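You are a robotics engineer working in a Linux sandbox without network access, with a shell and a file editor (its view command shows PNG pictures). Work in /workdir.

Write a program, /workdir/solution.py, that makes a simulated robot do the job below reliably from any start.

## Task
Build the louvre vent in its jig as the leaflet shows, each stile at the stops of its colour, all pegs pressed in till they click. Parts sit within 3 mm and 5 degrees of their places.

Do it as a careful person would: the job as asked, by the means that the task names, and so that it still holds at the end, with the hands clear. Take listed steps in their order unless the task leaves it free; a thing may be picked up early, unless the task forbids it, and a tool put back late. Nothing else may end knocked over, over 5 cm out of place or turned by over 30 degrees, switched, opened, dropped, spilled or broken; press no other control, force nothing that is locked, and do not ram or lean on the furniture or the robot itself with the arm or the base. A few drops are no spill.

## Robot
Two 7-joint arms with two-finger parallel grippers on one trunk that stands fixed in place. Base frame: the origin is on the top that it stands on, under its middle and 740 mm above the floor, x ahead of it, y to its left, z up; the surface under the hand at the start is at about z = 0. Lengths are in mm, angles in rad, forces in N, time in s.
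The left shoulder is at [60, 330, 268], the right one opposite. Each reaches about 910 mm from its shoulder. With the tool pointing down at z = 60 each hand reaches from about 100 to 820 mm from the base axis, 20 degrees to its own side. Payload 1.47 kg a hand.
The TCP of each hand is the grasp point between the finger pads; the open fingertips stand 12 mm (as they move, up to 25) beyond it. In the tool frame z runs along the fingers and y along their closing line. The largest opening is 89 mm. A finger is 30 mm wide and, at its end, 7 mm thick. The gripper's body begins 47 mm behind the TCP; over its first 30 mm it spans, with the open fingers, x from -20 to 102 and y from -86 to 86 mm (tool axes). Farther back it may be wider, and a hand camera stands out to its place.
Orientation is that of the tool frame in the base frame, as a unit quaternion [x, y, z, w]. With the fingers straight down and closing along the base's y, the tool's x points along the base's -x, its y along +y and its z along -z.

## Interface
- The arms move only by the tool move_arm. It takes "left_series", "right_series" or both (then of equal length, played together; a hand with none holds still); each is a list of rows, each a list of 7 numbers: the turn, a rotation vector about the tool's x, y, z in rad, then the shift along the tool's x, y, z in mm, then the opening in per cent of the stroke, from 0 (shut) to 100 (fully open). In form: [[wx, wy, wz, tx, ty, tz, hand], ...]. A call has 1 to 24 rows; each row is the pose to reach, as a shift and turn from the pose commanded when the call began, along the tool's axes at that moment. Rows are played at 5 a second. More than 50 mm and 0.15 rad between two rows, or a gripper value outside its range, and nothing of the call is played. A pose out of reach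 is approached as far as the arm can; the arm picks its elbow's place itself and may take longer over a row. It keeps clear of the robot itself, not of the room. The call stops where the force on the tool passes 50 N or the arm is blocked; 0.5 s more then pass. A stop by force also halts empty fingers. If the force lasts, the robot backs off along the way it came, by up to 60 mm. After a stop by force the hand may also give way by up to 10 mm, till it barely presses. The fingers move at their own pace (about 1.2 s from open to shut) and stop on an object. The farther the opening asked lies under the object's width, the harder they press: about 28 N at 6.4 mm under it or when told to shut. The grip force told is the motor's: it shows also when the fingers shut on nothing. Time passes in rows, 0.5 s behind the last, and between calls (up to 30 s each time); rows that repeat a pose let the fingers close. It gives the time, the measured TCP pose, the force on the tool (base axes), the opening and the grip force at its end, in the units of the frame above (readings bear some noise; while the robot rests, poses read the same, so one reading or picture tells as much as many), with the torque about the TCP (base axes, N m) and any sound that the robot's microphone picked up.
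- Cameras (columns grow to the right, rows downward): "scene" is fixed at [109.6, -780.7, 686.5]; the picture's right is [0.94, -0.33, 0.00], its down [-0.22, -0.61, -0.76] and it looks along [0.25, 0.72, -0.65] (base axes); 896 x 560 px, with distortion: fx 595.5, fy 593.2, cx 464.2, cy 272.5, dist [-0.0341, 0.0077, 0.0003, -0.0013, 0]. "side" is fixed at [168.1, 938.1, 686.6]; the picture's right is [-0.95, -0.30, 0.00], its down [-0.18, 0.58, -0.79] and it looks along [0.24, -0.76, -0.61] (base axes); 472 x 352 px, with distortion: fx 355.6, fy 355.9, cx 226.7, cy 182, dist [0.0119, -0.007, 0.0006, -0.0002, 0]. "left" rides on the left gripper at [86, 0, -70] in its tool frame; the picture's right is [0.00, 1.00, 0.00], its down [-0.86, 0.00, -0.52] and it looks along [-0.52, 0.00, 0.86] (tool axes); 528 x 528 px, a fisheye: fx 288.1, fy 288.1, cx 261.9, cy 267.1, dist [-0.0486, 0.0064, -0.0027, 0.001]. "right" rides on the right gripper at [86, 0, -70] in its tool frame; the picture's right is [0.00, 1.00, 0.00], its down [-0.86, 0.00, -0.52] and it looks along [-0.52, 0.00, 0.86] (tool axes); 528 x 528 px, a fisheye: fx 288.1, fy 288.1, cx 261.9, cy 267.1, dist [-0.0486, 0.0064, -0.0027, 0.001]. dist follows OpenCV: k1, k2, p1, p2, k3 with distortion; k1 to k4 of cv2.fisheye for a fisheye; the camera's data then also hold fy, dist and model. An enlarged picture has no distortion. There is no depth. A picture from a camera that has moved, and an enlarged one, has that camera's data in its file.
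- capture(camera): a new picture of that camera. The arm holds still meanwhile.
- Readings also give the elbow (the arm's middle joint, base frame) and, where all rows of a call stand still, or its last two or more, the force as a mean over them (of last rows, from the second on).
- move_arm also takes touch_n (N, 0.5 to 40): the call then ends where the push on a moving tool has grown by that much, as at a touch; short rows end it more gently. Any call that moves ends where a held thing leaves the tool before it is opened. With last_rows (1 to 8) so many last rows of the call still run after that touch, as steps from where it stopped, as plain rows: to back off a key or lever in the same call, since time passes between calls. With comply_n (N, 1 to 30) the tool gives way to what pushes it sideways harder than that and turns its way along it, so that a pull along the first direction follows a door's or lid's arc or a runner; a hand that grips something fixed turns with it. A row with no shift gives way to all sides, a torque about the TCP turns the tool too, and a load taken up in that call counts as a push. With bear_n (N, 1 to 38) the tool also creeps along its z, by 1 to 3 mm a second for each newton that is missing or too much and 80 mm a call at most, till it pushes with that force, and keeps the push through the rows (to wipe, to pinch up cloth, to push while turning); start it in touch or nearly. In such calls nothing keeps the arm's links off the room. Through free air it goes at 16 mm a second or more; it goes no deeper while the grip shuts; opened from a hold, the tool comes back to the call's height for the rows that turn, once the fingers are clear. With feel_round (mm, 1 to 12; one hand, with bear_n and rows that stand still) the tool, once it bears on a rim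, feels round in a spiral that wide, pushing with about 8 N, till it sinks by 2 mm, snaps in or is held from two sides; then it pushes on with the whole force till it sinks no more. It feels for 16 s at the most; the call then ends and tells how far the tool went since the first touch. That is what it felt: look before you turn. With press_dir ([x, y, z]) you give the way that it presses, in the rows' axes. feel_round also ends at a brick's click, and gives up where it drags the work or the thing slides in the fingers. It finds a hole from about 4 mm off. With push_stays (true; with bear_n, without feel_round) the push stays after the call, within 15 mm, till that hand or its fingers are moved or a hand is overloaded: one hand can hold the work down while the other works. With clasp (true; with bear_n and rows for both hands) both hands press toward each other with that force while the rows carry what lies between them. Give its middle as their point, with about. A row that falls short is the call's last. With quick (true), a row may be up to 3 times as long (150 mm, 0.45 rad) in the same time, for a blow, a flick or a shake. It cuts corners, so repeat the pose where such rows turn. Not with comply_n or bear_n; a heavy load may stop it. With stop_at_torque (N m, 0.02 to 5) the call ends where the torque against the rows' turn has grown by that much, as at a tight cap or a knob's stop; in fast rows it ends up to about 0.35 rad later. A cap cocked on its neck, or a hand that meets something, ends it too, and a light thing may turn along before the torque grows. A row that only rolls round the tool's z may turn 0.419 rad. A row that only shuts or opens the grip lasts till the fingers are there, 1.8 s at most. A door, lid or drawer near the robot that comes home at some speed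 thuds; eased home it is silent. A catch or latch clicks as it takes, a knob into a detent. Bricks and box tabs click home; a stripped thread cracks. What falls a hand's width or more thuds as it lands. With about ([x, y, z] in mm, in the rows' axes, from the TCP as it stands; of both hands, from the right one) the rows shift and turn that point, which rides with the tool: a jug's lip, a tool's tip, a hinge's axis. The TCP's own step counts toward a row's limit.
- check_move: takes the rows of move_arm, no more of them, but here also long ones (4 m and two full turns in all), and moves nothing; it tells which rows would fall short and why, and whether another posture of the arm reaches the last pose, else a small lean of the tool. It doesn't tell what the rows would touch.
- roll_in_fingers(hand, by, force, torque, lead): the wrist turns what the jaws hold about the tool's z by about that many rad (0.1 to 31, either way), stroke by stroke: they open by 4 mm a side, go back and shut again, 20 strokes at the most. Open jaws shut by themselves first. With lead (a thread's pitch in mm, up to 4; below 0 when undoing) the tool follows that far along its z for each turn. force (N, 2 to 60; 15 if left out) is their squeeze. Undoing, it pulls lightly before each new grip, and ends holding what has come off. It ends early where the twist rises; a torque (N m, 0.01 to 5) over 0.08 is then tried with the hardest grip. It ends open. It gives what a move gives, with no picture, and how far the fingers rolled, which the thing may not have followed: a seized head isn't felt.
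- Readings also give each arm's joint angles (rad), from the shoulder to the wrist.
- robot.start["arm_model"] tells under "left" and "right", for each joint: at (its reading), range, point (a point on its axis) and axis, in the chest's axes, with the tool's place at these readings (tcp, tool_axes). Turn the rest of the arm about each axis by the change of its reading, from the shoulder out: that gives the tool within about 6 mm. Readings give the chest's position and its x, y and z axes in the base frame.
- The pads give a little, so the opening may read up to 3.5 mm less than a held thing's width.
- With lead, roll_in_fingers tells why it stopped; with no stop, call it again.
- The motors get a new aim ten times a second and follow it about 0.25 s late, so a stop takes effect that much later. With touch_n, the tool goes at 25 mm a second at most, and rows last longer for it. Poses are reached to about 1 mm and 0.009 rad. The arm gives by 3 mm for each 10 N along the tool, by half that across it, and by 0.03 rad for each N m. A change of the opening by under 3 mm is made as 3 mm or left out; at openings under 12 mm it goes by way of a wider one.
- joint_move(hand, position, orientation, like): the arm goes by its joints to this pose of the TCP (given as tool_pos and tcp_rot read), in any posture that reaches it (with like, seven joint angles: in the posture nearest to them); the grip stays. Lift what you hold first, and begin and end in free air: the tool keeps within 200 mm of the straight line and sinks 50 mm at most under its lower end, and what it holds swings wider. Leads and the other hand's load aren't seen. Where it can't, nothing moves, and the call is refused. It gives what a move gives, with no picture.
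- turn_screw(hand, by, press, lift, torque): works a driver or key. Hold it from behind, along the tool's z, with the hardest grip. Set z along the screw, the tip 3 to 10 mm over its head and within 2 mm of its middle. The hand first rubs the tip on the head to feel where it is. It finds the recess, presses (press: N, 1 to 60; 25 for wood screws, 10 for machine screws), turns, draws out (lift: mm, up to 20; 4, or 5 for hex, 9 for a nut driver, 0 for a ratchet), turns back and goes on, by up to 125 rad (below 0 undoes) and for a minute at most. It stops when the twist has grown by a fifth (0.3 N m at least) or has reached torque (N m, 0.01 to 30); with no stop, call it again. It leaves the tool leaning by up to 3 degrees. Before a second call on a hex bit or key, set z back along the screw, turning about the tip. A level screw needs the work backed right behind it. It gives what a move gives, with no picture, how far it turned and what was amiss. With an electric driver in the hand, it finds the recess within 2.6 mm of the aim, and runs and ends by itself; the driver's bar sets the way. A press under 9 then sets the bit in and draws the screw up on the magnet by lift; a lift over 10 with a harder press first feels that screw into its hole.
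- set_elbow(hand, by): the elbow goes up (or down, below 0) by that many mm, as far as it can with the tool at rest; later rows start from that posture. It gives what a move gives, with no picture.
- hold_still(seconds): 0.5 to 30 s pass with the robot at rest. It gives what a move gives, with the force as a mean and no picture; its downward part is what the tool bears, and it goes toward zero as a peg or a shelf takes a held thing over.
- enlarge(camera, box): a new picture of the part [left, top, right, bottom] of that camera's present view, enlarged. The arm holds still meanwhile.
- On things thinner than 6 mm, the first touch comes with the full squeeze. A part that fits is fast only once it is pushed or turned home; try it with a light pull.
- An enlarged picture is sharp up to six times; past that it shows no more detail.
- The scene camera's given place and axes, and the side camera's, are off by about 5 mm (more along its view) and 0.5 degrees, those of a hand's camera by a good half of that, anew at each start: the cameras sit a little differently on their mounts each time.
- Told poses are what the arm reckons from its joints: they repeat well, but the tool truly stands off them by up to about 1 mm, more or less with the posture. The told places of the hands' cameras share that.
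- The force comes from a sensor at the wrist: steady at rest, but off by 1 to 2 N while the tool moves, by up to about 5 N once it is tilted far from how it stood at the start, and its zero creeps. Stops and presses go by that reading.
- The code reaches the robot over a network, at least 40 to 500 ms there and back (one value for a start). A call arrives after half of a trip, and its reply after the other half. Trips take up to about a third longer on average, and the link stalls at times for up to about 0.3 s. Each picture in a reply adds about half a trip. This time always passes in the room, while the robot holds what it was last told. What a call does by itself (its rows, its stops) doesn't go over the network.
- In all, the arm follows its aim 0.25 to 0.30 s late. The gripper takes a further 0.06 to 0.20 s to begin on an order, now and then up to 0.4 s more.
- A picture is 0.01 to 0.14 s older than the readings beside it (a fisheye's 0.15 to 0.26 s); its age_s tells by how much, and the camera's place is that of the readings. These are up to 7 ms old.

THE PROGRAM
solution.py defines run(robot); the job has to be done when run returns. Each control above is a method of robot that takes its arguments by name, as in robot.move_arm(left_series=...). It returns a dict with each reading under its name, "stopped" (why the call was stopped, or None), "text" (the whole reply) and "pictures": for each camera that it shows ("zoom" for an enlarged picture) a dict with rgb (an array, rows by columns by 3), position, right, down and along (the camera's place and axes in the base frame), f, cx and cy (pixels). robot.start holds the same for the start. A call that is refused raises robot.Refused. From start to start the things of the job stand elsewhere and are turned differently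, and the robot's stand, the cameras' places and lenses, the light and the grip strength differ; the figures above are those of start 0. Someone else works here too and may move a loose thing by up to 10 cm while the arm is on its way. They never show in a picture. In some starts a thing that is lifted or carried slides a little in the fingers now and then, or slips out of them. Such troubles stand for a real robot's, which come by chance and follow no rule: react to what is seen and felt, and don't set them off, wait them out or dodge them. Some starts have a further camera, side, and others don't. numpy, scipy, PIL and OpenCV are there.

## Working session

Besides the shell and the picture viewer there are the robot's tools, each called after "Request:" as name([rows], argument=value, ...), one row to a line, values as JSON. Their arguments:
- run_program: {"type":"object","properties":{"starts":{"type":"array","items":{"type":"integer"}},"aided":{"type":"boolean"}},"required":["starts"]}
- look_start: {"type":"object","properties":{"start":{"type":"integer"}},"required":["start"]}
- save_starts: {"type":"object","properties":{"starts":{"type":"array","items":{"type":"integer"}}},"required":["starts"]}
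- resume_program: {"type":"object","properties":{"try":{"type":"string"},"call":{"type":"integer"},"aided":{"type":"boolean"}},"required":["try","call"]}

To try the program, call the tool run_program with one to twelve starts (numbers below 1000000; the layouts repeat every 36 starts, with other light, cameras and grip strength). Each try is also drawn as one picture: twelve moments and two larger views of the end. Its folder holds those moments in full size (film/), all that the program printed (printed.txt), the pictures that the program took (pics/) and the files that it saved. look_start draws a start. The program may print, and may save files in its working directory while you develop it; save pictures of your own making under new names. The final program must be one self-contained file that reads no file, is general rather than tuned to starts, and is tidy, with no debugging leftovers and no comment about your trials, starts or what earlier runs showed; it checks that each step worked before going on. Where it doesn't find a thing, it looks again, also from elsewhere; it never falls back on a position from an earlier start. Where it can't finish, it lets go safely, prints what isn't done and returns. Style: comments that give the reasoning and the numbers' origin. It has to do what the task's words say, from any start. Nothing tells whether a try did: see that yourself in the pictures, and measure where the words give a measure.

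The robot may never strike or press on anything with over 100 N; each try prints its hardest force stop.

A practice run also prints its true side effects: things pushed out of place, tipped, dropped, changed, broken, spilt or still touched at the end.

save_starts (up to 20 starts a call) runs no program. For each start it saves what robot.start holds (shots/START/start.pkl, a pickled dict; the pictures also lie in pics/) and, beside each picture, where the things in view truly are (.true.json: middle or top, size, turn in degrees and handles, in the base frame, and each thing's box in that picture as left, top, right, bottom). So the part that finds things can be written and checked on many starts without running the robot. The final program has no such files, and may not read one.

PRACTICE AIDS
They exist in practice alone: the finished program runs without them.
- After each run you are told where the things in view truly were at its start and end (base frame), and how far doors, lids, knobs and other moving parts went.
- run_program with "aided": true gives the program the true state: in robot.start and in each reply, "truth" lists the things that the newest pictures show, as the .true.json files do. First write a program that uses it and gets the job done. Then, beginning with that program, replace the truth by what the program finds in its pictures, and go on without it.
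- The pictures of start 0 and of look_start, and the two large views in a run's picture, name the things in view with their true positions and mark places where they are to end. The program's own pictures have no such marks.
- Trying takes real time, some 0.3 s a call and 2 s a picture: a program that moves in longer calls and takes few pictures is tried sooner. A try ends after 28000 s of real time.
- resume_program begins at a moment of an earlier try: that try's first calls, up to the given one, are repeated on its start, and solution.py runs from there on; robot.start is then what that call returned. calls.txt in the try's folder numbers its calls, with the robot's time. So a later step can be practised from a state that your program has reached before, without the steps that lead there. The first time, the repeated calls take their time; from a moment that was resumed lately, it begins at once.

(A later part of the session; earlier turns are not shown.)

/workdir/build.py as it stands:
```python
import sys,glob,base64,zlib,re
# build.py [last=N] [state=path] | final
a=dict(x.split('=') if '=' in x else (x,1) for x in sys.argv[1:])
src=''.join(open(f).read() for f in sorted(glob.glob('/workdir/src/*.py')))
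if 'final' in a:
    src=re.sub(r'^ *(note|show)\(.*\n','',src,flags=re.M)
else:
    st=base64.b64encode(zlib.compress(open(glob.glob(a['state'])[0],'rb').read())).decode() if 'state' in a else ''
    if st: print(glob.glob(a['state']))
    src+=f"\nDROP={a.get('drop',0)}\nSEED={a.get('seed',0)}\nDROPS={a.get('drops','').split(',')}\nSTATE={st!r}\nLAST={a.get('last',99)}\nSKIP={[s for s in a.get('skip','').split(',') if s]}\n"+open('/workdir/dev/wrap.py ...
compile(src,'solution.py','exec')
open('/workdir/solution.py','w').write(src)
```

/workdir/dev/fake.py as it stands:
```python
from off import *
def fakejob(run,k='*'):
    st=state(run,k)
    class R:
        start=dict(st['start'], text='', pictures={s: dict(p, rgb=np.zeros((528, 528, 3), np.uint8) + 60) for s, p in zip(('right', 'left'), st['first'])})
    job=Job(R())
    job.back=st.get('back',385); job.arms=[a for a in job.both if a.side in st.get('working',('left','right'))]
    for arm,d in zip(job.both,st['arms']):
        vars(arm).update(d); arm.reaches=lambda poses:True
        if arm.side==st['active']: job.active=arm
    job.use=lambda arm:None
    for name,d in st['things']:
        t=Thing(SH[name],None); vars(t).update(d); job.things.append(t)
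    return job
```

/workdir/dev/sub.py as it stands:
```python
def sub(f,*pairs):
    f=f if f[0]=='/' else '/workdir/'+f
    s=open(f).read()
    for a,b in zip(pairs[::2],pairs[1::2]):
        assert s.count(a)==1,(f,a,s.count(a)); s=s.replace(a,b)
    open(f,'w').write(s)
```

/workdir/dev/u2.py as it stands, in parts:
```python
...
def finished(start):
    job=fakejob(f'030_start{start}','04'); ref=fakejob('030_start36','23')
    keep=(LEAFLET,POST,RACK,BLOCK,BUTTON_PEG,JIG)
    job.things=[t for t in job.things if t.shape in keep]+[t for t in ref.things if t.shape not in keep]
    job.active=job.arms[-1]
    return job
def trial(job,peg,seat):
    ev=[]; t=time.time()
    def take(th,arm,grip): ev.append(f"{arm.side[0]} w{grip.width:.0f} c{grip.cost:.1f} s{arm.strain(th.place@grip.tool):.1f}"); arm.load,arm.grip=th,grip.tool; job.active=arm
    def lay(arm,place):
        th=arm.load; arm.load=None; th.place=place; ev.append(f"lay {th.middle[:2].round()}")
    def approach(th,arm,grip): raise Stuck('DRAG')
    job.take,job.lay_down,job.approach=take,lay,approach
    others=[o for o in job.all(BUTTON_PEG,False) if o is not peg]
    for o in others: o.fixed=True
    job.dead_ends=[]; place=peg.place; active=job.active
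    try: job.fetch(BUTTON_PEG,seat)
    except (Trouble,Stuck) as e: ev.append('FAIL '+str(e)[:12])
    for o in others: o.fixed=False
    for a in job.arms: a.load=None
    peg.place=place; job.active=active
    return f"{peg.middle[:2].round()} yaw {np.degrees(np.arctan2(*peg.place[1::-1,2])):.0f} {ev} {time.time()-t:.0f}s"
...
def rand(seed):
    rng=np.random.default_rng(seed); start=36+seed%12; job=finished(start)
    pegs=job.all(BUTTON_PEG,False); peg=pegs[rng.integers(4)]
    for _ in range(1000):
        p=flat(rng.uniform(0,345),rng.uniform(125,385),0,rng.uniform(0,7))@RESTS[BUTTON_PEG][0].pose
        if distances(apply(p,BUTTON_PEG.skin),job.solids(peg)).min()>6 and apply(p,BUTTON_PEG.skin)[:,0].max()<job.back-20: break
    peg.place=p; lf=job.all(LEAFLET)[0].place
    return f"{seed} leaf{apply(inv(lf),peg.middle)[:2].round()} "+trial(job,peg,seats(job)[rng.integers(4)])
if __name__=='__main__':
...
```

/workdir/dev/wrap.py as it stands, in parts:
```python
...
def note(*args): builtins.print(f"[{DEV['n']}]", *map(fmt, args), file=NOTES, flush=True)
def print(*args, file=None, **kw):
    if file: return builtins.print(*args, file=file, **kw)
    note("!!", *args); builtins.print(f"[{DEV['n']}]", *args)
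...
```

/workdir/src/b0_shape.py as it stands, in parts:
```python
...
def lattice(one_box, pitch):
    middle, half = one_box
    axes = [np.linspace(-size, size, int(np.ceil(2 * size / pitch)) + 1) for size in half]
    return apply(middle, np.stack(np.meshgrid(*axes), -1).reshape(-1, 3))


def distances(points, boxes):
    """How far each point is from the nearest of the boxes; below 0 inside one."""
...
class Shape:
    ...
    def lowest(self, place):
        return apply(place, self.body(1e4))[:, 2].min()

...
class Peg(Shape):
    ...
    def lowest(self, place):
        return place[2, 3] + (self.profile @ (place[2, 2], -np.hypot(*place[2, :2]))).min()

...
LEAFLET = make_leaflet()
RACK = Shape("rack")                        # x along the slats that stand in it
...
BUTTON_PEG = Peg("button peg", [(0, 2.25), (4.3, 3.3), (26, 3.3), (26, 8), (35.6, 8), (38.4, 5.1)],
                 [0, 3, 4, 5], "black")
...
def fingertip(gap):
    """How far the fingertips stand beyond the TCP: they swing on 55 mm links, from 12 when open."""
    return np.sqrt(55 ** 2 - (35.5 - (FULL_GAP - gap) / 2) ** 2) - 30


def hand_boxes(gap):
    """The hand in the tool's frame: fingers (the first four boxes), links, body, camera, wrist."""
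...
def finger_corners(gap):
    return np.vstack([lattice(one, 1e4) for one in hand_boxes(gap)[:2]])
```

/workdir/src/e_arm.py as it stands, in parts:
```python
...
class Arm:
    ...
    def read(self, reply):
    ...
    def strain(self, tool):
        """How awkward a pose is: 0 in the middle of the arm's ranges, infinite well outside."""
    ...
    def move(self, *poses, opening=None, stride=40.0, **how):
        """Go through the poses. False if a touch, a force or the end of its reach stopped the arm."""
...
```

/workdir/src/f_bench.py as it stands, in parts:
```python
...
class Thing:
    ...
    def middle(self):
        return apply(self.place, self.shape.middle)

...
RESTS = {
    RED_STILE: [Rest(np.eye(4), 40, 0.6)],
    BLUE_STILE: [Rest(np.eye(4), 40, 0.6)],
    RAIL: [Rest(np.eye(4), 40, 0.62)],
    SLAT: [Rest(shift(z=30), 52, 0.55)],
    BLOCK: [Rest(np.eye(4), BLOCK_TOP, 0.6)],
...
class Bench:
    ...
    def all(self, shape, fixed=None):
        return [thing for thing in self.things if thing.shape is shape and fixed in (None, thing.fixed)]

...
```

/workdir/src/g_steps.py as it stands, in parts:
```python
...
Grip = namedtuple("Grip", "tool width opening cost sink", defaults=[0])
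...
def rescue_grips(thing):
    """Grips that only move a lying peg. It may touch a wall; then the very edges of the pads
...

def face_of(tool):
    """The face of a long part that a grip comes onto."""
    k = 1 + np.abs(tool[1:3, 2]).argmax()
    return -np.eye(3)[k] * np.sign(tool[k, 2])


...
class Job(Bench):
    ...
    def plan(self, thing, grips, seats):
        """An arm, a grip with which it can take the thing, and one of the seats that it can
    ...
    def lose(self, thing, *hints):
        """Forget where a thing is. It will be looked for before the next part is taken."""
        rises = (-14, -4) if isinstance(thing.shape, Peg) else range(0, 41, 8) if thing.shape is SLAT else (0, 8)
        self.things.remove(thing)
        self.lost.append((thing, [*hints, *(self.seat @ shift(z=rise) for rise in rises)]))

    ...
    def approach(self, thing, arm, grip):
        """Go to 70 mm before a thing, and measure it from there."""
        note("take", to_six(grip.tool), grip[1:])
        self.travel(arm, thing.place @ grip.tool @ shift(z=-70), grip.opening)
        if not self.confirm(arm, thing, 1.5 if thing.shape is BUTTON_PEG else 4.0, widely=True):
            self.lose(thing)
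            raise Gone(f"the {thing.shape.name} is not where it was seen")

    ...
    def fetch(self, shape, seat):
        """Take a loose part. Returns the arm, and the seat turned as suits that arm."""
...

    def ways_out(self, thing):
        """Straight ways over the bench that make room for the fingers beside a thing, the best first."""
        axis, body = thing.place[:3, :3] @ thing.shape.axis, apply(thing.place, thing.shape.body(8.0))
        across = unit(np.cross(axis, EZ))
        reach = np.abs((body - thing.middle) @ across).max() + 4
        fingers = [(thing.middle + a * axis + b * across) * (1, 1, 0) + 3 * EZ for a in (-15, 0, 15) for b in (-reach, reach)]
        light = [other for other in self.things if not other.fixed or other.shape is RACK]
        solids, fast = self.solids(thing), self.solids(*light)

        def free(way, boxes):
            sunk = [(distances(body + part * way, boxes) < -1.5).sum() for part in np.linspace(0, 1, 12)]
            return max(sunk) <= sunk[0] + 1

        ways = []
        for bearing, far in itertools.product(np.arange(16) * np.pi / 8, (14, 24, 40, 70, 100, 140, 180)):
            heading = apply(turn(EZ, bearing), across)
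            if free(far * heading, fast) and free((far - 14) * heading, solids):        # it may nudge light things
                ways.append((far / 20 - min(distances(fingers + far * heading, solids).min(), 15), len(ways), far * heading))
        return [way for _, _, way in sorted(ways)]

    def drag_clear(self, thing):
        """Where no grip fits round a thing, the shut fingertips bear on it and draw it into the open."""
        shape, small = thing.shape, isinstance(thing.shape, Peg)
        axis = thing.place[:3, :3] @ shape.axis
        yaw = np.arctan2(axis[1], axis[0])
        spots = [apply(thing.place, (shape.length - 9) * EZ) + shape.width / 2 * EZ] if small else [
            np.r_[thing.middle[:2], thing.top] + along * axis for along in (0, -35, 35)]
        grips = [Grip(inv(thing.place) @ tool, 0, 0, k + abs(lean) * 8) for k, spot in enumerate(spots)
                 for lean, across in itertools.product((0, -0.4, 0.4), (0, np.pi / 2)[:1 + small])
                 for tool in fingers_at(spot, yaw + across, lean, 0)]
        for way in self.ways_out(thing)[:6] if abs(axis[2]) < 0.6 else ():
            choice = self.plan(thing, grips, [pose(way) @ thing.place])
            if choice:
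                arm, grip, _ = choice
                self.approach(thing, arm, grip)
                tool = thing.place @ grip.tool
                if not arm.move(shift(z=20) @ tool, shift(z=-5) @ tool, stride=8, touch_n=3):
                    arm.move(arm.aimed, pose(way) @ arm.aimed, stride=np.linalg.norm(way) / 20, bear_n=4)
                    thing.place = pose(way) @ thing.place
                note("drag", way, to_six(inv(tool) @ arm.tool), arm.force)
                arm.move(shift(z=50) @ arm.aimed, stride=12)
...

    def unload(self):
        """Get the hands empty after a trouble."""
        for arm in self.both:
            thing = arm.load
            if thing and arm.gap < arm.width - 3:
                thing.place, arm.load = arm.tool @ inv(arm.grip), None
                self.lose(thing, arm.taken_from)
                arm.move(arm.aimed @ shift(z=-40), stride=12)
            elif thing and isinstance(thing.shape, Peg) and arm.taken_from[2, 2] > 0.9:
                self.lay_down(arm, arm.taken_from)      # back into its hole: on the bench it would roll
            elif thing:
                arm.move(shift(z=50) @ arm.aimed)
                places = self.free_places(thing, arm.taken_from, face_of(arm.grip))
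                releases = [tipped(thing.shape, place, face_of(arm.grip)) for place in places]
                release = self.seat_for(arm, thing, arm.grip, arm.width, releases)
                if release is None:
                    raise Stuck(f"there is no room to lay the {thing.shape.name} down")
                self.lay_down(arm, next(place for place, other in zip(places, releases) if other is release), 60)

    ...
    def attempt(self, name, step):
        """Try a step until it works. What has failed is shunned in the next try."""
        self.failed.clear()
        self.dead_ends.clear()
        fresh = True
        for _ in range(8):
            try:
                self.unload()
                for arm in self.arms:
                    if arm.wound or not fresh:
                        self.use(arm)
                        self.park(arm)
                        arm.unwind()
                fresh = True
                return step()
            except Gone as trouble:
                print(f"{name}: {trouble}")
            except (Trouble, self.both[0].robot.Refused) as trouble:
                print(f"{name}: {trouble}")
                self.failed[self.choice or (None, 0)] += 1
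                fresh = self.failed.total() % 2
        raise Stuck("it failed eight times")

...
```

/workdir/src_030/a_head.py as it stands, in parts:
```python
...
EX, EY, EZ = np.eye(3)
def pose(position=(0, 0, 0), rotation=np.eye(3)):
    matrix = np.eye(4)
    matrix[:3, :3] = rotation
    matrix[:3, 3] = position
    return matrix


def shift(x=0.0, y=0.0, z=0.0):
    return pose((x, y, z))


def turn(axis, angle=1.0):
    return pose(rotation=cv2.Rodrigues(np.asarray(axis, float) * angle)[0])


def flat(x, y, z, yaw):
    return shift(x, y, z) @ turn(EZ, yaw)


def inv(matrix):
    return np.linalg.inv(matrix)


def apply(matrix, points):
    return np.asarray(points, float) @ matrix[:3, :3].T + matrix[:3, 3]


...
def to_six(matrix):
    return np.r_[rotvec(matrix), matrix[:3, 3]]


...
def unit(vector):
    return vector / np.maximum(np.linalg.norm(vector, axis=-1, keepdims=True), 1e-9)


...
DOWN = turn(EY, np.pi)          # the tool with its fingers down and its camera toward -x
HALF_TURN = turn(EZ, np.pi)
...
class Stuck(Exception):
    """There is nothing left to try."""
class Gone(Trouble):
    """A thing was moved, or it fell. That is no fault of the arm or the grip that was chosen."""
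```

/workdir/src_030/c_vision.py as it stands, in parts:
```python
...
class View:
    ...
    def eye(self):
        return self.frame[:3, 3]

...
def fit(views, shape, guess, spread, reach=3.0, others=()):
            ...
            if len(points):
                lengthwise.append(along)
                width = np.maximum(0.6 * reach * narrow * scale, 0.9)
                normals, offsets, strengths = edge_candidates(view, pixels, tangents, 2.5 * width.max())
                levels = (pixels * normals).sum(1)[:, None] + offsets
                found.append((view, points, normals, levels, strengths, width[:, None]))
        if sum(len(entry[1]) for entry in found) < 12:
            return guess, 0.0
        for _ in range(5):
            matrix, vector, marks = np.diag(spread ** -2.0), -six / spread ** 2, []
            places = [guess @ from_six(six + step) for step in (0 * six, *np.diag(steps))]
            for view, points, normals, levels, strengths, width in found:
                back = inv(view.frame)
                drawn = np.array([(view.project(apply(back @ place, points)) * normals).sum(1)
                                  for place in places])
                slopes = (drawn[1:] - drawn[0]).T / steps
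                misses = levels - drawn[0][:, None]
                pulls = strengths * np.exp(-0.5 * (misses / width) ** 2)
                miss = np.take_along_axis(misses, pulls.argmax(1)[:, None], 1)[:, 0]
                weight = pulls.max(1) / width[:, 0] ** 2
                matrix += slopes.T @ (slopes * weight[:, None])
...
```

```bash
cd /workdir && python3 - <<'EOF'
import sys,re; sys.path.insert(0,'dev')
from sub import sub
sub('src/g_steps.py','''def face_of(tool):''','''def bearing_grips(thing):
    """The shut fingertips on top of a thing. On a button they take the shaft: its head would tumble."""
    shape, small = thing.shape, isinstance(thing.shape, Peg)
    axis = thing.place[:3, :3] @ shape.axis
    spots = [(-16, 0), (-8, np.pi / 2)] if shape is BUTTON_PEG else [(0, 0), (0, np.pi / 2)] if small else [(0, 0), (-35, 0), (35, 0)]
    grips = []
    for (along, across), lean, roll, flip in itertools.product(
            spots, (0, -0.4, 0.4), (0, -0.4, 0.4)[:1 + 2 * small], (np.eye(4), HALF_TURN)):
        spot = flat(*thing.middle + along * axis, np.arctan2(axis[1], axis[0]) + across)
        tool = inv(thing.place) @ spot @ turn(EX, roll) @ turn(EY, lean) @ flip @ DOWN
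        x, y, z = apply(inv(tool), shape.skin).T
        touch = z[(np.abs(x) < 15) & (np.abs(y) < 7)].min() - fingertip(0)
        grips.append(Grip(tool @ shift(z=touch), 0, 0, abs(along) / 20 + 8 * abs(lean) + 8 * abs(roll)))
    return grips


def face_of(tool):''')
s=open('src/g_steps.py').read()
a=s.index('    def ways_out(self, thing):'); b=s.index('    def unload(self):')
s=s[:a]+'''    def ways_out(self, thing):
        """Straight ways over the bench that make room for a hand round a thing, the best first.
        A peg only follows along its axis; across it, it soon rolls out from under the fingertips."""
        axis, body = thing.place[:3, :3] @ thing.shape.axis, apply(thing.place, thing.shape.body(8.0))
        across = unit(np.cross(axis, EZ))
        reach = np.abs((body - thing.middle) @ across).max() + 4
        fingers = [(thing.middle + a * axis + b * across) * (1, 1, 0) + 3 * EZ for a in (-15, 0, 15) for b in (-reach, reach)]
        wrist = thing.middle + np.outer(range(150, 301, 25), EZ)
        light = [other for other in self.things if not other.fixed or other.shape is RACK]
        solids, fast = self.solids(thing), self.solids(*light)

        def free(way, boxes):
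            sunk = [(distances(body + part * way, boxes) < -1.5).sum() for part in np.linspace(0, 1, 12)]
            return max(sunk) <= sunk[0] + 1

        ways = []
        for sixteenths, far in itertools.product(range(16), (18, 28, 45, 70, 100, 140, 180)):
            if isinstance(thing.shape, Peg) and sixteenths % 8 != 4 and (sixteenths % 8 or far > 18):
                continue
            heading = apply(turn(EZ, sixteenths * np.pi / 8), across)
            way = far * heading
            if free(way, fast) and free(way - 14 * heading, solids):        # it may nudge light things
                room = min(distances(fingers + way, solids).min(), distances(wrist + way, solids).min() - 50,
                           self.back - 60 - (thing.middle + way)[0], 15)
                ways.append((far / 20 - room, len(ways), way))
        return [way for _, _, way in sorted(ways)]

    def drag_clear(self, thing):
        """Where no grip fits round a thing, the shut fingertips bear on it and draw it into the open."""
        for way in self.ways_out(thing)[:6] if abs(thing.place[2, :3] @ thing.shape.axis) < 0.6 else ():
            choice = self.plan(thing, bearing_grips(thing), [pose(way) @ thing.place])
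            if choice:
                arm, grip, _ = choice
                self.approach(thing, arm, grip)
                tool = thing.place @ grip.tool
                if not arm.move(tool @ shift(z=-20), shift(z=-6) @ tool, stride=8, touch_n=3):
                    arm.move(arm.aimed, pose(way) @ arm.aimed, stride=np.linalg.norm(way) / 20, bear_n=4)
                    thing.place = pose(way) @ thing.place
                note("drag", way, to_six(inv(tool) @ arm.tool), arm.force)
                arm.move(arm.aimed @ shift(z=-50), stride=12)
                self.lose(thing)
                raise Gone(f"the {thing.shape.name} had to be drawn into the open")

'''+s[b:]
open('src/g_steps.py','w').write(s)
sub('dev/u2.py',"""    def approach(th,arm,grip): raise Stuck('DRAG')
    job.take,job.lay_down,job.approach=take,lay,approach
""","""    def drag(th):
        for way in job.ways_out(th)[:6]:
            c=job.plan(th,bearing_grips(th),[pose(way)@th.place])
            if c:
                along=unit(way)@th.place[:3,2]
                ev.append(f"DRAG {np.linalg.norm(way):.0f} along {along:.0f} {c[0].side[0]} c{c[1].cost:.1f}"); th.place=pose(way*(1 if abs(along)>0.5 else 0.7))@th.place
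                raise Gone('drag')
    job.take,job.lay_down,job.drag_clear=take,lay,drag
""","""    try: job.fetch(BUTTON_PEG,seat)
    except (Trouble,Stuck) as e: ev.append('FAIL '+str(e)[:12])
""","""    for _ in range(5):
        try: job.fetch(BUTTON_PEG,seat); break
        except Gone: pass
        except (Trouble,Stuck) as e: ev.append('FAIL '+str(e)[:12]); break
""")
EOF
cd dev; time python3 u2.py | grep -v "\['[lr] w16 c[0-9.]* s[0-9.]*'\]"
```

```text
36 [ 55. 265.] yaw -10 ['l w16 c0.0 s0.0', 'lay [ -0. 360.]', 'l w16 c0.0 s0.2'] 3s
36 [188. 226.] yaw -8 ['l w16 c1.2 s0.0', 'lay [120. 400.]', 'l w16 c0.0 s0.2'] 3s
37 [ 64. 267.] yaw 87 ['l w7 c3.0 s0.1', 'lay [ 40. 400.]', 'l w16 c0.0 s0.2'] 4s
37 [202. 203.] yaw -104 ['l w16 c1.2 s0.2', 'lay [120. 400.]', 'l w16 c0.0 s0.1'] 3s
37 [297. 209.] yaw -171 ['l w16 c4.2 s0.2', 'lay [120. 400.]', 'l w16 c0.0 s0.1'] 4s
38 [ 33. 162.] yaw 26 ['DRAG 18 along 0 l c7.2', 'l w16 c1.0 s2.0'] 8s
38 [ 65. 211.] yaw 41 ['l w7 c2.0 s0.1', 'lay [ 40. 360.]', 'l w16 c0.0 s0.2'] 3s
38 [210. 189.] yaw -162 ['l w16 c1.2 s0.1', 'lay [120. 400.]', 'l w16 c0.0 s0.1'] 3s
39 [ 64. 263.] yaw 24 ['l w7 c2.0 s0.1', 'lay [ 40. 360.]', 'l w16 c0.0 s0.2'] 3s
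39 [281. 278.] yaw -78 ['l w16 c1.2 s0.3', 'lay [120. 400.]', 'l w16 c0.0 s0.1'] 3s
40 [173. 280.] yaw -100 ['DRAG 18 along 0 l c0.8', 'l w7 c3.0 s0.1', 'lay [ 80. 400.]', 'l w16 c1.5 s0.2'] 10s
42 [ 54. 180.] yaw -27 ['l w7 c2.0 s0.0', 'lay [ 40. 320.]', 'l w16 c0.0 s0.2'] 3s
42 [195. 244.] yaw 12 ['l w16 c0.0 s0.0', 'lay [ 40. 320.]', 'l w16 c0.0 s0.2'] 3s
43 [165. 146.] yaw -16 ['l w16 c1.2 s0.0', 'lay [120. 400.]', 'l w16 c0.0 s0.2'] 3s
43 [207. 279.] yaw 17 ['l w16 c1.2 s0.0', 'lay [120. 400.]', 'l w16 c0.0 s0.2'] 3s
43 [212. 334.] yaw -4 ['l w16 c0.0 s0.2', 'lay [120. 400.]', 'l w16 c0.0 s0.2'] 3s
44 [104. 167.] yaw -17 ['l w38 c5.6 s0.2', 'lay [ 40. 400.]', 'l w16 c0.0 s0.2'] 5s
44 [165. 138.] yaw -5 ['l w16 c1.2 s0.0', 'lay [ -0. 200.]', 'l w16 c0.0 s0.2'] 3s
44 [273. 251.] yaw -28 ['l w16 c2.2 s0.0', 'lay [120. 400.]', 'l w16 c0.0 s0.2'] 3s
45 [151. 177.] yaw -56 ['l w16 c0.0 s0.1', 'lay [ 40. 400.]', 'l w16 c0.0 s0.2'] 3s
45 [184. 219.] yaw 22 ['l w16 c1.2 s0.1', 'lay [ 40. 400.]', 'l w16 c0.0 s0.2'] 3s
45 [333. 213.] yaw -167 ['FAIL no hand can '] 6s
46 [275. 315.] yaw 57 ['l w16 c0.0 s1.5', 'lay [120. 400.]', 'l w16 c0.0 s0.2'] 3s
47 [162. 203.] yaw -125 ['r w16 c0.0 s0.1', 'lay [ 80. 200.]', 'r w16 c0.0 s0.2'] 2s
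real	0m55.110s
user	1m47.700s
sys	0m0.280s
```

```bash
cd /workdir/dev; time python3 u2.py 'range(120)' > /tmp/u2.txt; grep -c . /tmp/u2.txt; grep -E "DRAG|FAIL|w38" /tmp/u2.txt | cut -c1-220
```

```text
120
1 leaf[136. 230.] [328. 163.] yaw 20 ['FAIL no hand can '] 6s
41 leaf[ 84. 232.] [293. 216.] yaw -155 ['FAIL no hand can '] 6s
47 leaf[134. 331.] [296. 259.] yaw 72 ['DRAG 18 along 1 r c7.2', 'r w16 c4.9 s1.5', 'lay [ 80. 200.]', 'r w16 c0.0 s0.4'] 6s
51 leaf[ 58. 233.] [252. 235.] yaw -163 ['DRAG 18 along 0 l c3.6', 'l w7 c5.4 s0.0', 'lay [120. 400.]', 'l w16 c0.0 s0.1'] 10s
53 leaf[ 40. 228.] [248. 211.] yaw 14 ['DRAG 100 along -1 l c3.6', 'l w16 c1.2 s0.1', 'lay [120. 400.]', 'l w16 c0.0 s0.2'] 7s
58 leaf[-58. 217.] [145. 193.] yaw -135 ['l w38 c4.0 s0.1', 'lay [120. 400.]', 'l w16 c0.0 s0.0'] 5s
59 leaf[-99. 245.] [ 65. 167.] yaw 2 ['r w38 c5.1 s0.1', 'lay [  0. 280.]', 'r w16 c0.0 s0.3'] 4s
74 leaf[-39. 348.] [180. 301.] yaw -92 ['l w38 c5.1 s0.0', 'lay [120. 400.]', 'l w16 c0.0 s0.0'] 4s
94 leaf[102. 228.] [306. 205.] yaw 30 ['FAIL no hand can '] 6s
95 leaf[151. 256.] [315. 184.] yaw 153 ['FAIL no hand can '] 4s
97 leaf[-177.  270.] [ 17. 216.] yaw -84 ['l w38 c5.1 s0.0', 'lay [120. 400.]', 'l w16 c0.0 s0.2'] 5s
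real	2m32.157s
user	4m58.057s
sys	0m0.578s
```

```bash
cd /workdir/dev; cat > u6.py <<'EOF'
from u2 import *
job=finished(45)
peg=min(job.all(BUTTON_PEG,False),key=lambda p:np.linalg.norm(p.middle[:2]-(333,213)))
print([w.round().tolist() for w in job.ways_out(peg)[:6]])
lf=job.all(LEAFLET)[0]; arm=job.arms[-1]
def parts(tool,gap):
    B=hand_boxes(gap)
    back=job.back-max(apply(tool,lattice(b,1e4))[:,0].max() for b in B)
    d=[distances(apply(inv(tool)@lf.place,LEAFLET.skin),[b]).min() for b in B]
    return f"back {back:.0f} leaf {min(d):.0f} box {np.argmin(d)} fingers z {apply(tool,finger_corners(gap))[:,2].min():.1f} dir {(-tool[:3,2]).round(1)} cam {tool[:3,0].round(1)} strain {arm.strain(tool):.1f}"
for name,G in (('bear',bearing_grips(peg)),('rescue',rescue_grips(peg))):
    R=sorted(((job.room(peg.place@g.tool,g.opening,peg),k) for k,g in enumerate(G)),reverse=True)[:8]
    for r,k in R: print(name,round(r,1),round(G[k].cost,1),parts(peg.place@G[k].tool,G[k].opening))
EOF
python3 u6.py
```

```text
[[-4.0, 18.0, 0.0], [-136.0, -32.0, 0.0], [-97.0, -23.0, 0.0], [-18.0, -4.0, 0.0], [18.0, 4.0, 0.0], [-27.0, -6.0, 0.0]]
bear -0.0 7.2 back 31 leaf -0 box 7 fingers z 10.1 dir [-0.5  0.3  0.8] cam [-0.9 -0.4 -0.4] strain 2.9
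bear -1.5 6.8 back 32 leaf -1 box 9 fingers z 0.7 dir [-0.4  0.3  0.8] cam [-0.1  0.9 -0.4] strain 0.6
bear -9.5 3.6 back -10 leaf 12 box 8 fingers z 1.5 dir [-0.1  0.4  0.9] cam [ 0.2 -0.9  0.4] strain 2.2
bear -9.5 3.6 back -10 leaf 22 box 9 fingers z 1.5 dir [-0.1  0.4  0.9] cam [-0.2  0.9 -0.4] strain 2.3
bear -10.0 7.2 back -10 leaf -0 box 7 fingers z 10.1 dir [-0.5  0.3  0.8] cam [0.9 0.4 0.4] strain 0.3
bear -21.3 6.8 back 32 leaf -21 box 8 fingers z 0.7 dir [-0.4  0.3  0.8] cam [ 0.1 -0.9  0.4] strain 0.5
bear -22.0 0.4 back -19 leaf -22 box 10 fingers z 7.0 dir [-0.  0.  1.] cam [-0.2  1.  -0. ] strain 2.9
bear -22.0 0.4 back -19 leaf -22 box 10 fingers z 7.0 dir [ 0. -0.  1.] cam [ 0.2 -1.  -0. ] strain 2.8
rescue -0.2 3.4 back 1 leaf -0 box 7 fingers z -1.2 dir [-0.1  0.3  1. ] cam [-1.  -0.2 -0. ] strain 4.7
rescue -0.2 2.4 back 1 leaf -0 box 7 fingers z -1.2 dir [-0.1  0.3  1. ] cam [-1.  -0.2 -0. ] strain 4.7
rescue -5.3 4.9 back 12 leaf -5 box 7 fingers z -1.2 dir [-0.1  0.3  1. ] cam [-1.  -0.2 -0. ] strain 4.4
rescue -5.3 3.9 back 12 leaf -5 box 7 fingers z -1.2 dir [-0.1  0.3  1. ] cam [-1.  -0.2 -0. ] strain 4.4
rescue -10.8 3.9 back -11 leaf 6 box 7 fingers z -1.2 dir [-0.1  0.3  1. ] cam [-1.  -0.2 -0. ] strain 4.9
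rescue -10.8 4.9 back -11 leaf 6 box 7 fingers z -1.2 dir [-0.1  0.3  1. ] cam [-1.  -0.2 -0. ] strain 4.9
rescue -11.4 6.6 back -8 leaf -11 box 10 fingers z -0.6 dir [-0.  0.  1.] cam [-0.2  1.  -0. ] strain 2.6
rescue -11.4 5.6 back -8 leaf -11 box 10 fingers z 0.0 dir [-0.  0.  1.] cam [-0.2  1.  -0. ] strain 2.6
```

```bash
cd /workdir && python3 - <<'EOF'
import sys,re; sys.path.insert(0,'dev')
from sub import sub
s=open('src/g_steps.py').read()
a=s.index('def bearing_grips(thing):'); b=s.index('def face_of(tool):')
s=s[:a]+'''def bearing_grips(thing):
    """The shut fingertips on top of a thing. On a button they take the shaft: its head would tumble."""
    shape, axis = thing.shape, thing.place[:3, :3] @ thing.shape.axis
    spots, leans = [(0, 0), (-35, 0), (35, 0)], [0 * EY, 0.4 * EY, -0.4 * EY]
    if isinstance(shape, Peg):
        spots = [(-16, 0), (-8, np.pi / 2)] if shape is BUTTON_PEG else [(0, 0), (0, np.pi / 2)]
        leans[1:] = [apply(turn(EZ, k * np.pi / 6), lean * EY) for k in range(12) for lean in (0.3, 0.55)]
    grips = []
    for (along, across), lean, flip in itertools.product(spots, leans, (np.eye(4), HALF_TURN)):
        spot = flat(*thing.middle + along * axis, np.arctan2(axis[1], axis[0]) + across)
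        tool = inv(thing.place) @ spot @ turn(lean) @ flip @ DOWN
        x, y, z = apply(inv(tool), shape.skin).T
        tool = tool @ shift(z=z[(np.abs(x) < 15) & (np.abs(y) < 7)].min() - fingertip(0))
        if apply(thing.place @ tool, finger_corners(0))[:, 2].min() > shape.lowest(thing.place) + 2.5:
            grips.append(Grip(tool, 0, 0, abs(along) / 20 + 8 * np.linalg.norm(lean)))
    return grips


'''+s[b:]
open('src/g_steps.py','w').write(s)
EOF
cd dev; python3 u6.py | head -9; time python3 u2.py '[1,41,47,51,53,94,95]'
```

```text
[[-4.0, 18.0, 0.0], [-136.0, -32.0, 0.0], [-97.0, -23.0, 0.0], [-18.0, -4.0, 0.0], [18.0, 4.0, 0.0], [-27.0, -6.0, 0.0]]
bear 12.9 5.2 back 13 leaf 14 box 7 fingers z 2.7 dir [-0.4  0.4  0.9] cam [-0.9 -0.3 -0.3] strain inf
bear 0.6 2.8 back 3 leaf 1 box 8 fingers z 3.4 dir [-0.2  0.2  1. ] cam [ 0.2 -0.9  0.3] strain 1.7
bear -3.3 2.8 back 3 leaf -3 box 9 fingers z 3.4 dir [-0.2  0.2  1. ] cam [-0.2  0.9 -0.3] strain 1.7
bear -6.7 2.8 back 12 leaf -7 box 7 fingers z 4.7 dir [-0.3  0.1  1. ] cam [ 0.2 -1.   0.1] strain 1.3
bear -8.3 5.2 back 39 leaf -8 box 7 fingers z 10.3 dir [-0.5  0.1  0.9] cam [-0.9 -0.3 -0.5] strain 2.8
bear -8.3 5.2 back -4 leaf -8 box 7 fingers z 10.3 dir [-0.5  0.1  0.9] cam [0.9 0.3 0.5] strain 0.2
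bear -9.3 3.2 back -9 leaf 1 box 7 fingers z 5.2 dir [-0.2  0.2  1. ] cam [-1.  -0.2 -0.1] strain 4.5
bear -12.0 2.8 back -12 leaf 15 box 7 fingers z 3.0 dir [-0.1  0.3  1. ] cam [ 0.2 -0.9  0.3] strain 2.3
1 leaf[136. 230.] [328. 163.] yaw 20 ['DRAG 18 along 0 l c5.2', 'DRAG 18 along -1 l c5.2', 'DRAG 18 along 1 l c5.2', 'DRAG 18 along -1 l c5.2', 'DRAG 18 along 1 l c5.2'] 24s
41 leaf[ 84. 232.] [293. 216.] yaw -155 ['DRAG 18 along 0 l c5.2', 'DRAG 18 along 0 l c5.2', 'l w16 c4.9 s0.8', 'lay [120. 400.]', 'l w16 c0.0 s0.1'] 13s
47 leaf[134. 331.] [296. 259.] yaw 72 ['DRAG 18 along 1 r c5.2', 'r w16 c4.9 s1.5', 'lay [ 80. 200.]', 'r w16 c0.0 s0.4'] 6s
51 leaf[ 58. 233.] [252. 235.] yaw -163 ['DRAG 18 along 0 l c5.2', 'l w7 c5.4 s0.0', 'lay [120. 400.]', 'l w16 c0.0 s0.1'] 9s
53 leaf[ 40. 228.] [248. 211.] yaw 14 ['DRAG 100 along -1 l c2.8', 'l w16 c1.2 s0.1', 'lay [120. 400.]', 'l w16 c0.0 s0.2'] 7s
94 leaf[102. 228.] [306. 205.] yaw 30 ['DRAG 18 along 0 l c5.2', 'DRAG 45 along 1 l c5.2', 'DRAG 18 along 0 l c2.8', 'l w7 c5.4 s3.6', 'lay [120. 400.]', 'l w16 c0.0 s0.1'] 18s
95 leaf[151. 256.] [315. 184.] yaw 153 ['DRAG 18 along 1 r c5.2', 'r w7 c3.2 s1.5', 'lay [120. 360.]', 'r w16 c0.0 s0.2'] 7s
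real	0m47.409s
user	1m25.331s
sys	0m0.139s
```

```bash
cd /workdir && python3 - <<'EOF'
import sys,re; sys.path.insert(0,'dev')
from sub import sub
sub('src/g_steps.py','''    """The shut fingertips on top of a thing. On a button they take the shaft: its head would tumble."""
''','''    """The shut fingertips on top of a thing. On a button they rather take the shaft: its head may tumble."""
''','''    spots, leans = [(0, 0), (-35, 0), (35, 0)], [0 * EY, 0.4 * EY, -0.4 * EY]
''','''    spots, leans = [(0, 0, 0), (-35, 0, 1), (35, 0, 2)], [0 * EY, 0.4 * EY, -0.4 * EY]
''','''        spots = [(-16, 0), (-8, np.pi / 2)] if shape is BUTTON_PEG else [(0, 0), (0, np.pi / 2)]
''','''        spots = [(-16, 0, 0), (-8, np.pi / 2, 0), (10, 0, 4), (10, np.pi / 2, 4)]
''','''    for (along, across), lean, flip in itertools.product(spots, leans, (np.eye(4), HALF_TURN)):
''','''    for (along, across, cost), lean, flip in itertools.product(spots, leans, (np.eye(4), HALF_TURN)):
''','''abs(along) / 20 + 8 * np.linalg.norm(lean)))''','''cost + 8 * np.linalg.norm(lean)))''',
'''            if free(way, fast) and free(way - 14 * heading, solids):        # it may nudge light things
''','''            if any(np.linalg.norm(thing.middle + way - end) < 10 for end in self.dead_ends):
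                continue
            if free(way, fast) and free(way - 14 * heading, solids):        # it may nudge light things
''')
sub('dev/u2.py',"""        p=flat(rng.uniform(0,345),rng.uniform(125,385),0,rng.uniform(0,7))@RESTS[BUTTON_PEG][0].pose
        if distances(apply(p,BUTTON_PEG.skin),job.solids(peg)).min()>6""","""        p=flat(rng.uniform(0,345),rng.uniform(125,385),0,rng.uniform(0,7))@RESTS[BUTTON_PEG][0].pose
        if seed>=1000: p=job.all(LEAFLET)[0].place@flat(rng.uniform(-20,140),rng.uniform(215,260),0,rng.uniform(0,7))@RESTS[BUTTON_PEG][0].pose
        d=distances(apply(p,BUTTON_PEG.skin),job.solids(peg)).min()
        if d>0.5 and (seed<500 or seed>=1000 or d<3)""")
EOF
cd dev; time python3 u2.py '[1,41,94,*range(1000,1040)]' | cut -c1-200
```

```text
1 leaf[136. 230.] [328. 163.] yaw 20 ['DRAG 18 along 0 l c4.4', 'DRAG 18 along 0 l c8.4', 'DRAG 18 along 0 l c8.4', 'DRAG 18 along 0 l c8.4', 'DRAG 18 along 0 l c6.4'] 22s
41 leaf[ 84. 232.] [293. 216.] yaw -155 ['DRAG 45 along -1 l c8.4', 'DRAG 18 along 0 l c4.4', 'l w16 c2.4 s3.8', 'lay [120. 400.]', 'l w16 c0.0 s0.2'] 13s
94 leaf[102. 228.] [306. 205.] yaw 30 ['DRAG 18 along 0 l c8.4', 'DRAG 18 along 0 l c8.4', 'l w16 c3.9 s3.4', 'lay [120. 400.]', 'l w16 c0.0 s0.1'] 14s
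1000 leaf[ 13. 243.] [233. 287.] yaw -99 ['l w7 c2.0 s0.6', 'lay [120. 440.]', 'l w16 c0.0 s0.1'] 3s
1001 leaf[ -8. 224.] [200. 207.] yaw -107 ['l w16 c2.4 s0.1', 'lay [120. 400.]', 'l w16 c0.0 s0.1'] 4s
1002 leaf[ 34. 240.] [246. 195.] yaw 70 ['l w16 c2.2 s1.8'] 1s
1003 leaf[100. 248.] [319. 274.] yaw 135 ['l w16 c0.0 s0.1'] 0s
1004 leaf[ 80. 253.] [296. 240.] yaw 49 ['l w16 c3.9 s0.9', 'lay [120. 400.]', 'l w16 c0.0 s0.5'] 3s
1005 leaf[114. 259.] [318. 227.] yaw 65 ['l w16 c3.9 s1.1', 'lay [ 80. 440.]', 'l w16 c0.0 s0.2'] 3s
1006 leaf[108. 230.] [311. 207.] yaw 163 ['DRAG 70 along 1 l c8.4', 'l w16 c0.0 s0.0'] 4s
1007 leaf[  1. 235.] [165. 160.] yaw 76 ['r w16 c0.0 s2.8'] 0s
1008 leaf[137. 253.] [340. 231.] yaw 161 ['l w16 c0.5 s0.0'] 1s
1009 leaf[112. 242.] [305. 175.] yaw -137 ['DRAG 18 along -1 l c8.4', 'DRAG 18 along -0 l c4.4', 'DRAG 18 along 1 l c8.4', 'DRAG 28 along -1 l c8.4', 'DRAG 18 along 0 l c4.4'] 27s
1010 leaf[115. 249.] [328. 192.] yaw 161 ['DRAG 70 along 1 l c4.4', 'l w16 c0.0 s0.0'] 4s
1011 leaf[ -4. 233.] [190. 236.] yaw 167 ['l w7 c5.4 s0.0', 'lay [120. 400.]', 'l w16 c0.0 s0.2'] 4s
1012 leaf[ 59. 245.] [279. 288.] yaw -129 ['l w16 c5.2 s2.0', 'lay [120. 440.]', 'l w16 c0.0 s0.1'] 4s
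1013 leaf[131. 242.] [339. 225.] yaw 89 ['DRAG 18 along 1 l c4.4', 'l w16 c3.9 s1.3', 'lay [120. 440.]', 'l w16 c0.0 s0.2'] 8s
1014 leaf[ 62. 225.] [272. 178.] yaw -27 ['DRAG 70 along -1 l c4.4', 'l w16 c2.2 s0.0', 'lay [120. 400.]', 'l w16 c0.0 s0.2'] 7s
1015 leaf[-15. 222.] [203. 251.] yaw 139 ['l w16 c2.4 s2.3', 'lay [  0. 240.]', 'l w16 c0.0 s0.2'] 5s
1016 leaf[ 47. 237.] [263. 225.] yaw 14 ['DRAG 180 along -1 l c2.4', 'l w16 c3.1 s2.9'] 5s
1017 leaf[ -9. 233.] [195. 202.] yaw -115 ['l w16 c3.3 s0.2'] 1s
1018 leaf[ 64. 246.] [268. 222.] yaw 116 ['l w16 c0.0 s0.1'] 0s
1019 leaf[ 14. 247.] [178. 172.] yaw 109 ['r w7 c3.2 s0.1', 'lay [120. 360.]', 'r w16 c0.0 s0.2'] 2s
1020 leaf[120. 249.] [323. 226.] yaw 12 ['DRAG 18 along 0 l c8.4', 'l w38 c5.6 s2.3', 'lay [120. 400.]', 'l w16 c0.0 s0.1'] 8s
1021 leaf[105. 218.] [297. 151.] yaw 172 ['DRAG 140 along 1 l c8.4', 'l w38 c4.0 s0.2', 'lay [120. 400.]', 'l w16 c0.0 s0.2'] 10s
1022 leaf[ 62. 248.] [275. 195.] yaw -47 ['l w16 c2.2 s1.4', 'lay [120. 400.]', 'l w16 c0.0 s0.1'] 3s
1023 leaf[112. 227.] [306. 228.] yaw 34 ['DRAG 28 along 1 l c8.4', 'DRAG 18 along 0 l c8.4', 'DRAG 18 along 0 l c8.4', 'l w16 c3.9 s2.1', 'lay [120. 400.]', 'l w16 c0.0 s0.2'] 18s
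1024 leaf[115. 234.] [335. 276.] yaw 35 ['DRAG 18 along 0 l c8.4', 'DRAG 18 along 0 l c4.4', 'l w16 c2.4 s3.6', 'lay [120. 440.]', 'l w16 c0.0 s0.1'] 11s
1025 leaf[ 23. 244.] [231. 227.] yaw -99 ['l w7 c2.0 s0.6', 'lay [120. 400.]', 'l w16 c0.0 s0.1'] 4s
1026 leaf[ 71. 237.] [282. 189.] yaw 169 ['DRAG 70 along 1 l c4.4', 'l w16 c0.0 s0.0'] 5s
1027 leaf[125. 260.] [344. 285.] yaw 143 ['l w16 c0.0 s0.1'] 0s
1028 leaf[114. 237.] [331. 223.] yaw 34 ['DRAG 18 along 0 l c8.4', 'DRAG 18 along 0 l c8.4', 'l w16 c2.4 s3.3', 'lay [120. 400.]', 'l w16 c0.0 s0.1'] 12s
1029 leaf[ 39. 237.] [243. 205.] yaw -145 ['l w16 c5.2 s1.8', 'lay [ 80. 440.]', 'l w16 c0.0 s0.1'] 4s
1030 leaf[138. 247.] [342. 223.] yaw 119 ['l w16 c0.0 s1.1'] 0s
1031 leaf[ 12. 247.] [176. 172.] yaw 23 ['r w16 c2.2 s0.0', 'lay [ 40. 240.]', 'r w16 c0.0 s0.9'] 3s
1032 leaf[ 77. 231.] [280. 208.] yaw 14 ['DRAG 45 along -1 l c4.4', 'DRAG 18 along 0 l c4.4', 'DRAG 18 along 0 l c2.4', 'l w16 c2.4 s0.2', 'lay [120. 400.]', 'l w16 c0.0 s0.2'] 17s
1033 leaf[ 69. 255.] [262. 190.] yaw -120 ['l w16 c5.2 s1.2', 'lay [ 80. 400.]', 'l w16 c0.0 s0.1'] 4s
1034 leaf[125. 258.] [338. 201.] yaw 113 ['l w16 c0.0 s1.3'] 0s
1035 leaf[102. 230.] [296. 231.] yaw 103 ['l w16 c0.0 s0.3'] 1s
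1036 leaf[ 23. 232.] [243. 275.] yaw 44 ['l w16 c4.2 s1.4', 'lay [120. 440.]', 'l w16 c0.0 s0.1'] 5s
1037 leaf[ 73. 249.] [281. 232.] yaw 1 ['l w16 c3.9 s1.3', 'lay [120. 360.]', 'l w16 c0.0 s0.4'] 3s
1038 leaf[ 69. 243.] [281. 195.] yaw -64 ['l w16 c2.2 s0.7', 'lay [ 80. 400.]', 'l w16 c0.0 s0.1'] 3s
1039 leaf[ 92. 255.] [311. 281.] yaw -94 ['l w16 c2.2 s2.4', 'lay [120. 440.]', 'l w16 c0.0 s0.2'] 3s
real	2m7.473s
user	4m10.943s
sys	0m0.407s
```

```bash
cd /workdir && python3 - <<'EOF'
import sys,re; sys.path.insert(0,'dev')
from sub import sub
sub('src/g_steps.py','''        for _ in range(8):
            try:
                self.unload()''','''        for _ in range(10):
            try:
                self.unload()''','it failed eight times','it failed ten times')
EOF
python3 build.py state='runs/031_start45/state26*'
```

```text
['runs/031_start45/state26_867.pkl']
```

Request:
resume_program(try="031_start45", call=867, aided=true)

```text
start 45: the program ran to its end; ended at 1990 s after 718 calls; force stops 0; side effects: none; picture: runs/032_start45/film.png
truly, at the start (base frame, mm): red-marked stile middle [361.0, -179.0, 20.0], turned 0.0 degrees; lapped rail middle [318.0, -307.0, 20.0], turned -97.0 degrees; cover bead middle [361.0, 396.0, 6.0], turned 2.0 degrees; blue-marked stile middle [341.0, -238.0, 20.0], turned -4.0 degrees; lapped rail middle [428.0, -425.0, 20.0], turned -127.0 degrees; cover bead middle [245.0, 468.0, 6.0], turned -10.0 degrees; louvre slat middle [353.0, 327.0, 30.0], turned 73.0 degrees; louvre slat middle [351.0, 297.0, 30.0], turned 73.0 degrees; louvre slat middle [350.0, 267.0, 30.0], turned 73.0 degrees; louvre slat middle [348.0, 237.0, 30.0], turned 73.0 degrees; louvre slat middle [347.0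, 207.0, 30.0], turned 73.0 degrees; corner peg middle [472.0, 336.0, 35.0], turned -89.0 degrees; button peg middle [542.0, 389.0, 6.0], turned 31.0 degrees; corner peg middle [472.0, 302.0, 35.0], turned -89.0 degrees; button peg middle [697.0, 229.0, 6.0], turned 59.0 degrees; corner peg middle [473.0, 268.0, 35.0], turned -89.0 degrees
truly, at the end (base frame, mm): red-marked stile middle [274.0, 16.0, 32.0], turned -90.0 degrees; lapped rail middle [365.0, -102.0, 32.0], turned -90.0 degrees; cover bead middle [276.0, 15.0, 58.0], turned -91.0 degrees; blue-marked stile middle [456.0, 15.0, 32.0], turned -90.0 degrees; lapped rail middle [365.0, 132.0, 32.0], turned -90.0 degrees; cover bead middle [457.0, 15.0, 58.0], turned -90.0 degrees; louvre slat middle [364.0, -57.0, 33.0], turned 90.0 degrees; louvre slat middle [365.0, -21.0, 33.0], turned 90.0 degrees; louvre slat middle [365.0, 15.0, 33.0], turned 90.0 degrees; louvre slat middle [365.0, 51.0, 33.0], turned 90.0 degrees; louvre slat middle [365.0, 87.0, 33.0], turned 90.0 degrees; corner peg middle [274.0, 133.0, 43.0], turned -150.0 degrees; button peg middle [457.0, 68.0, 68.0], turned -111.0 degrees; corner peg middle [456.0, 132.0, 43.0], turned -120.0 degrees; button peg middle [701.0, 230.0, 7.0], turned 88.0 degrees; corner peg middle [274.0, -101.0, 43.0], turned 176.0 degrees
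[887] button peg: the button peg had to be drawn into the open
[910] button peg: the button peg had to be drawn into the open
[953] button peg: the button peg is not in its hole
[1083] button peg: the button peg does not go into its hole
[1224] button peg: the button peg does not go into its hole
[1332] button peg: the button peg does not go into its hole
[1343] button peg: the button peg slipped out of the fingers
[1454] button peg: the button peg is not where it was seen
[1468] button peg: the button peg is not where it was seen
[1526] button peg: the button peg is not in the fingers as it was
[1550] button peg: the button peg is not where it was seen
[1580] button peg: the button peg did not come between the fingers
[1580] Traceback (most recent call last):
  File "solution.py", line 2446, in run
    (job.attempt(name, step) if hasattr(job, 'attempt') else step())
     ~~~~~~~~~~~^^^^^^^^^^^^
  File "solution.py", line 2272, in attempt
    raise Stuck("it failed ten times")
<run_path>.Stuck: it failed ten times

[1585] end 27 button peg 2091s cpu 120s
```

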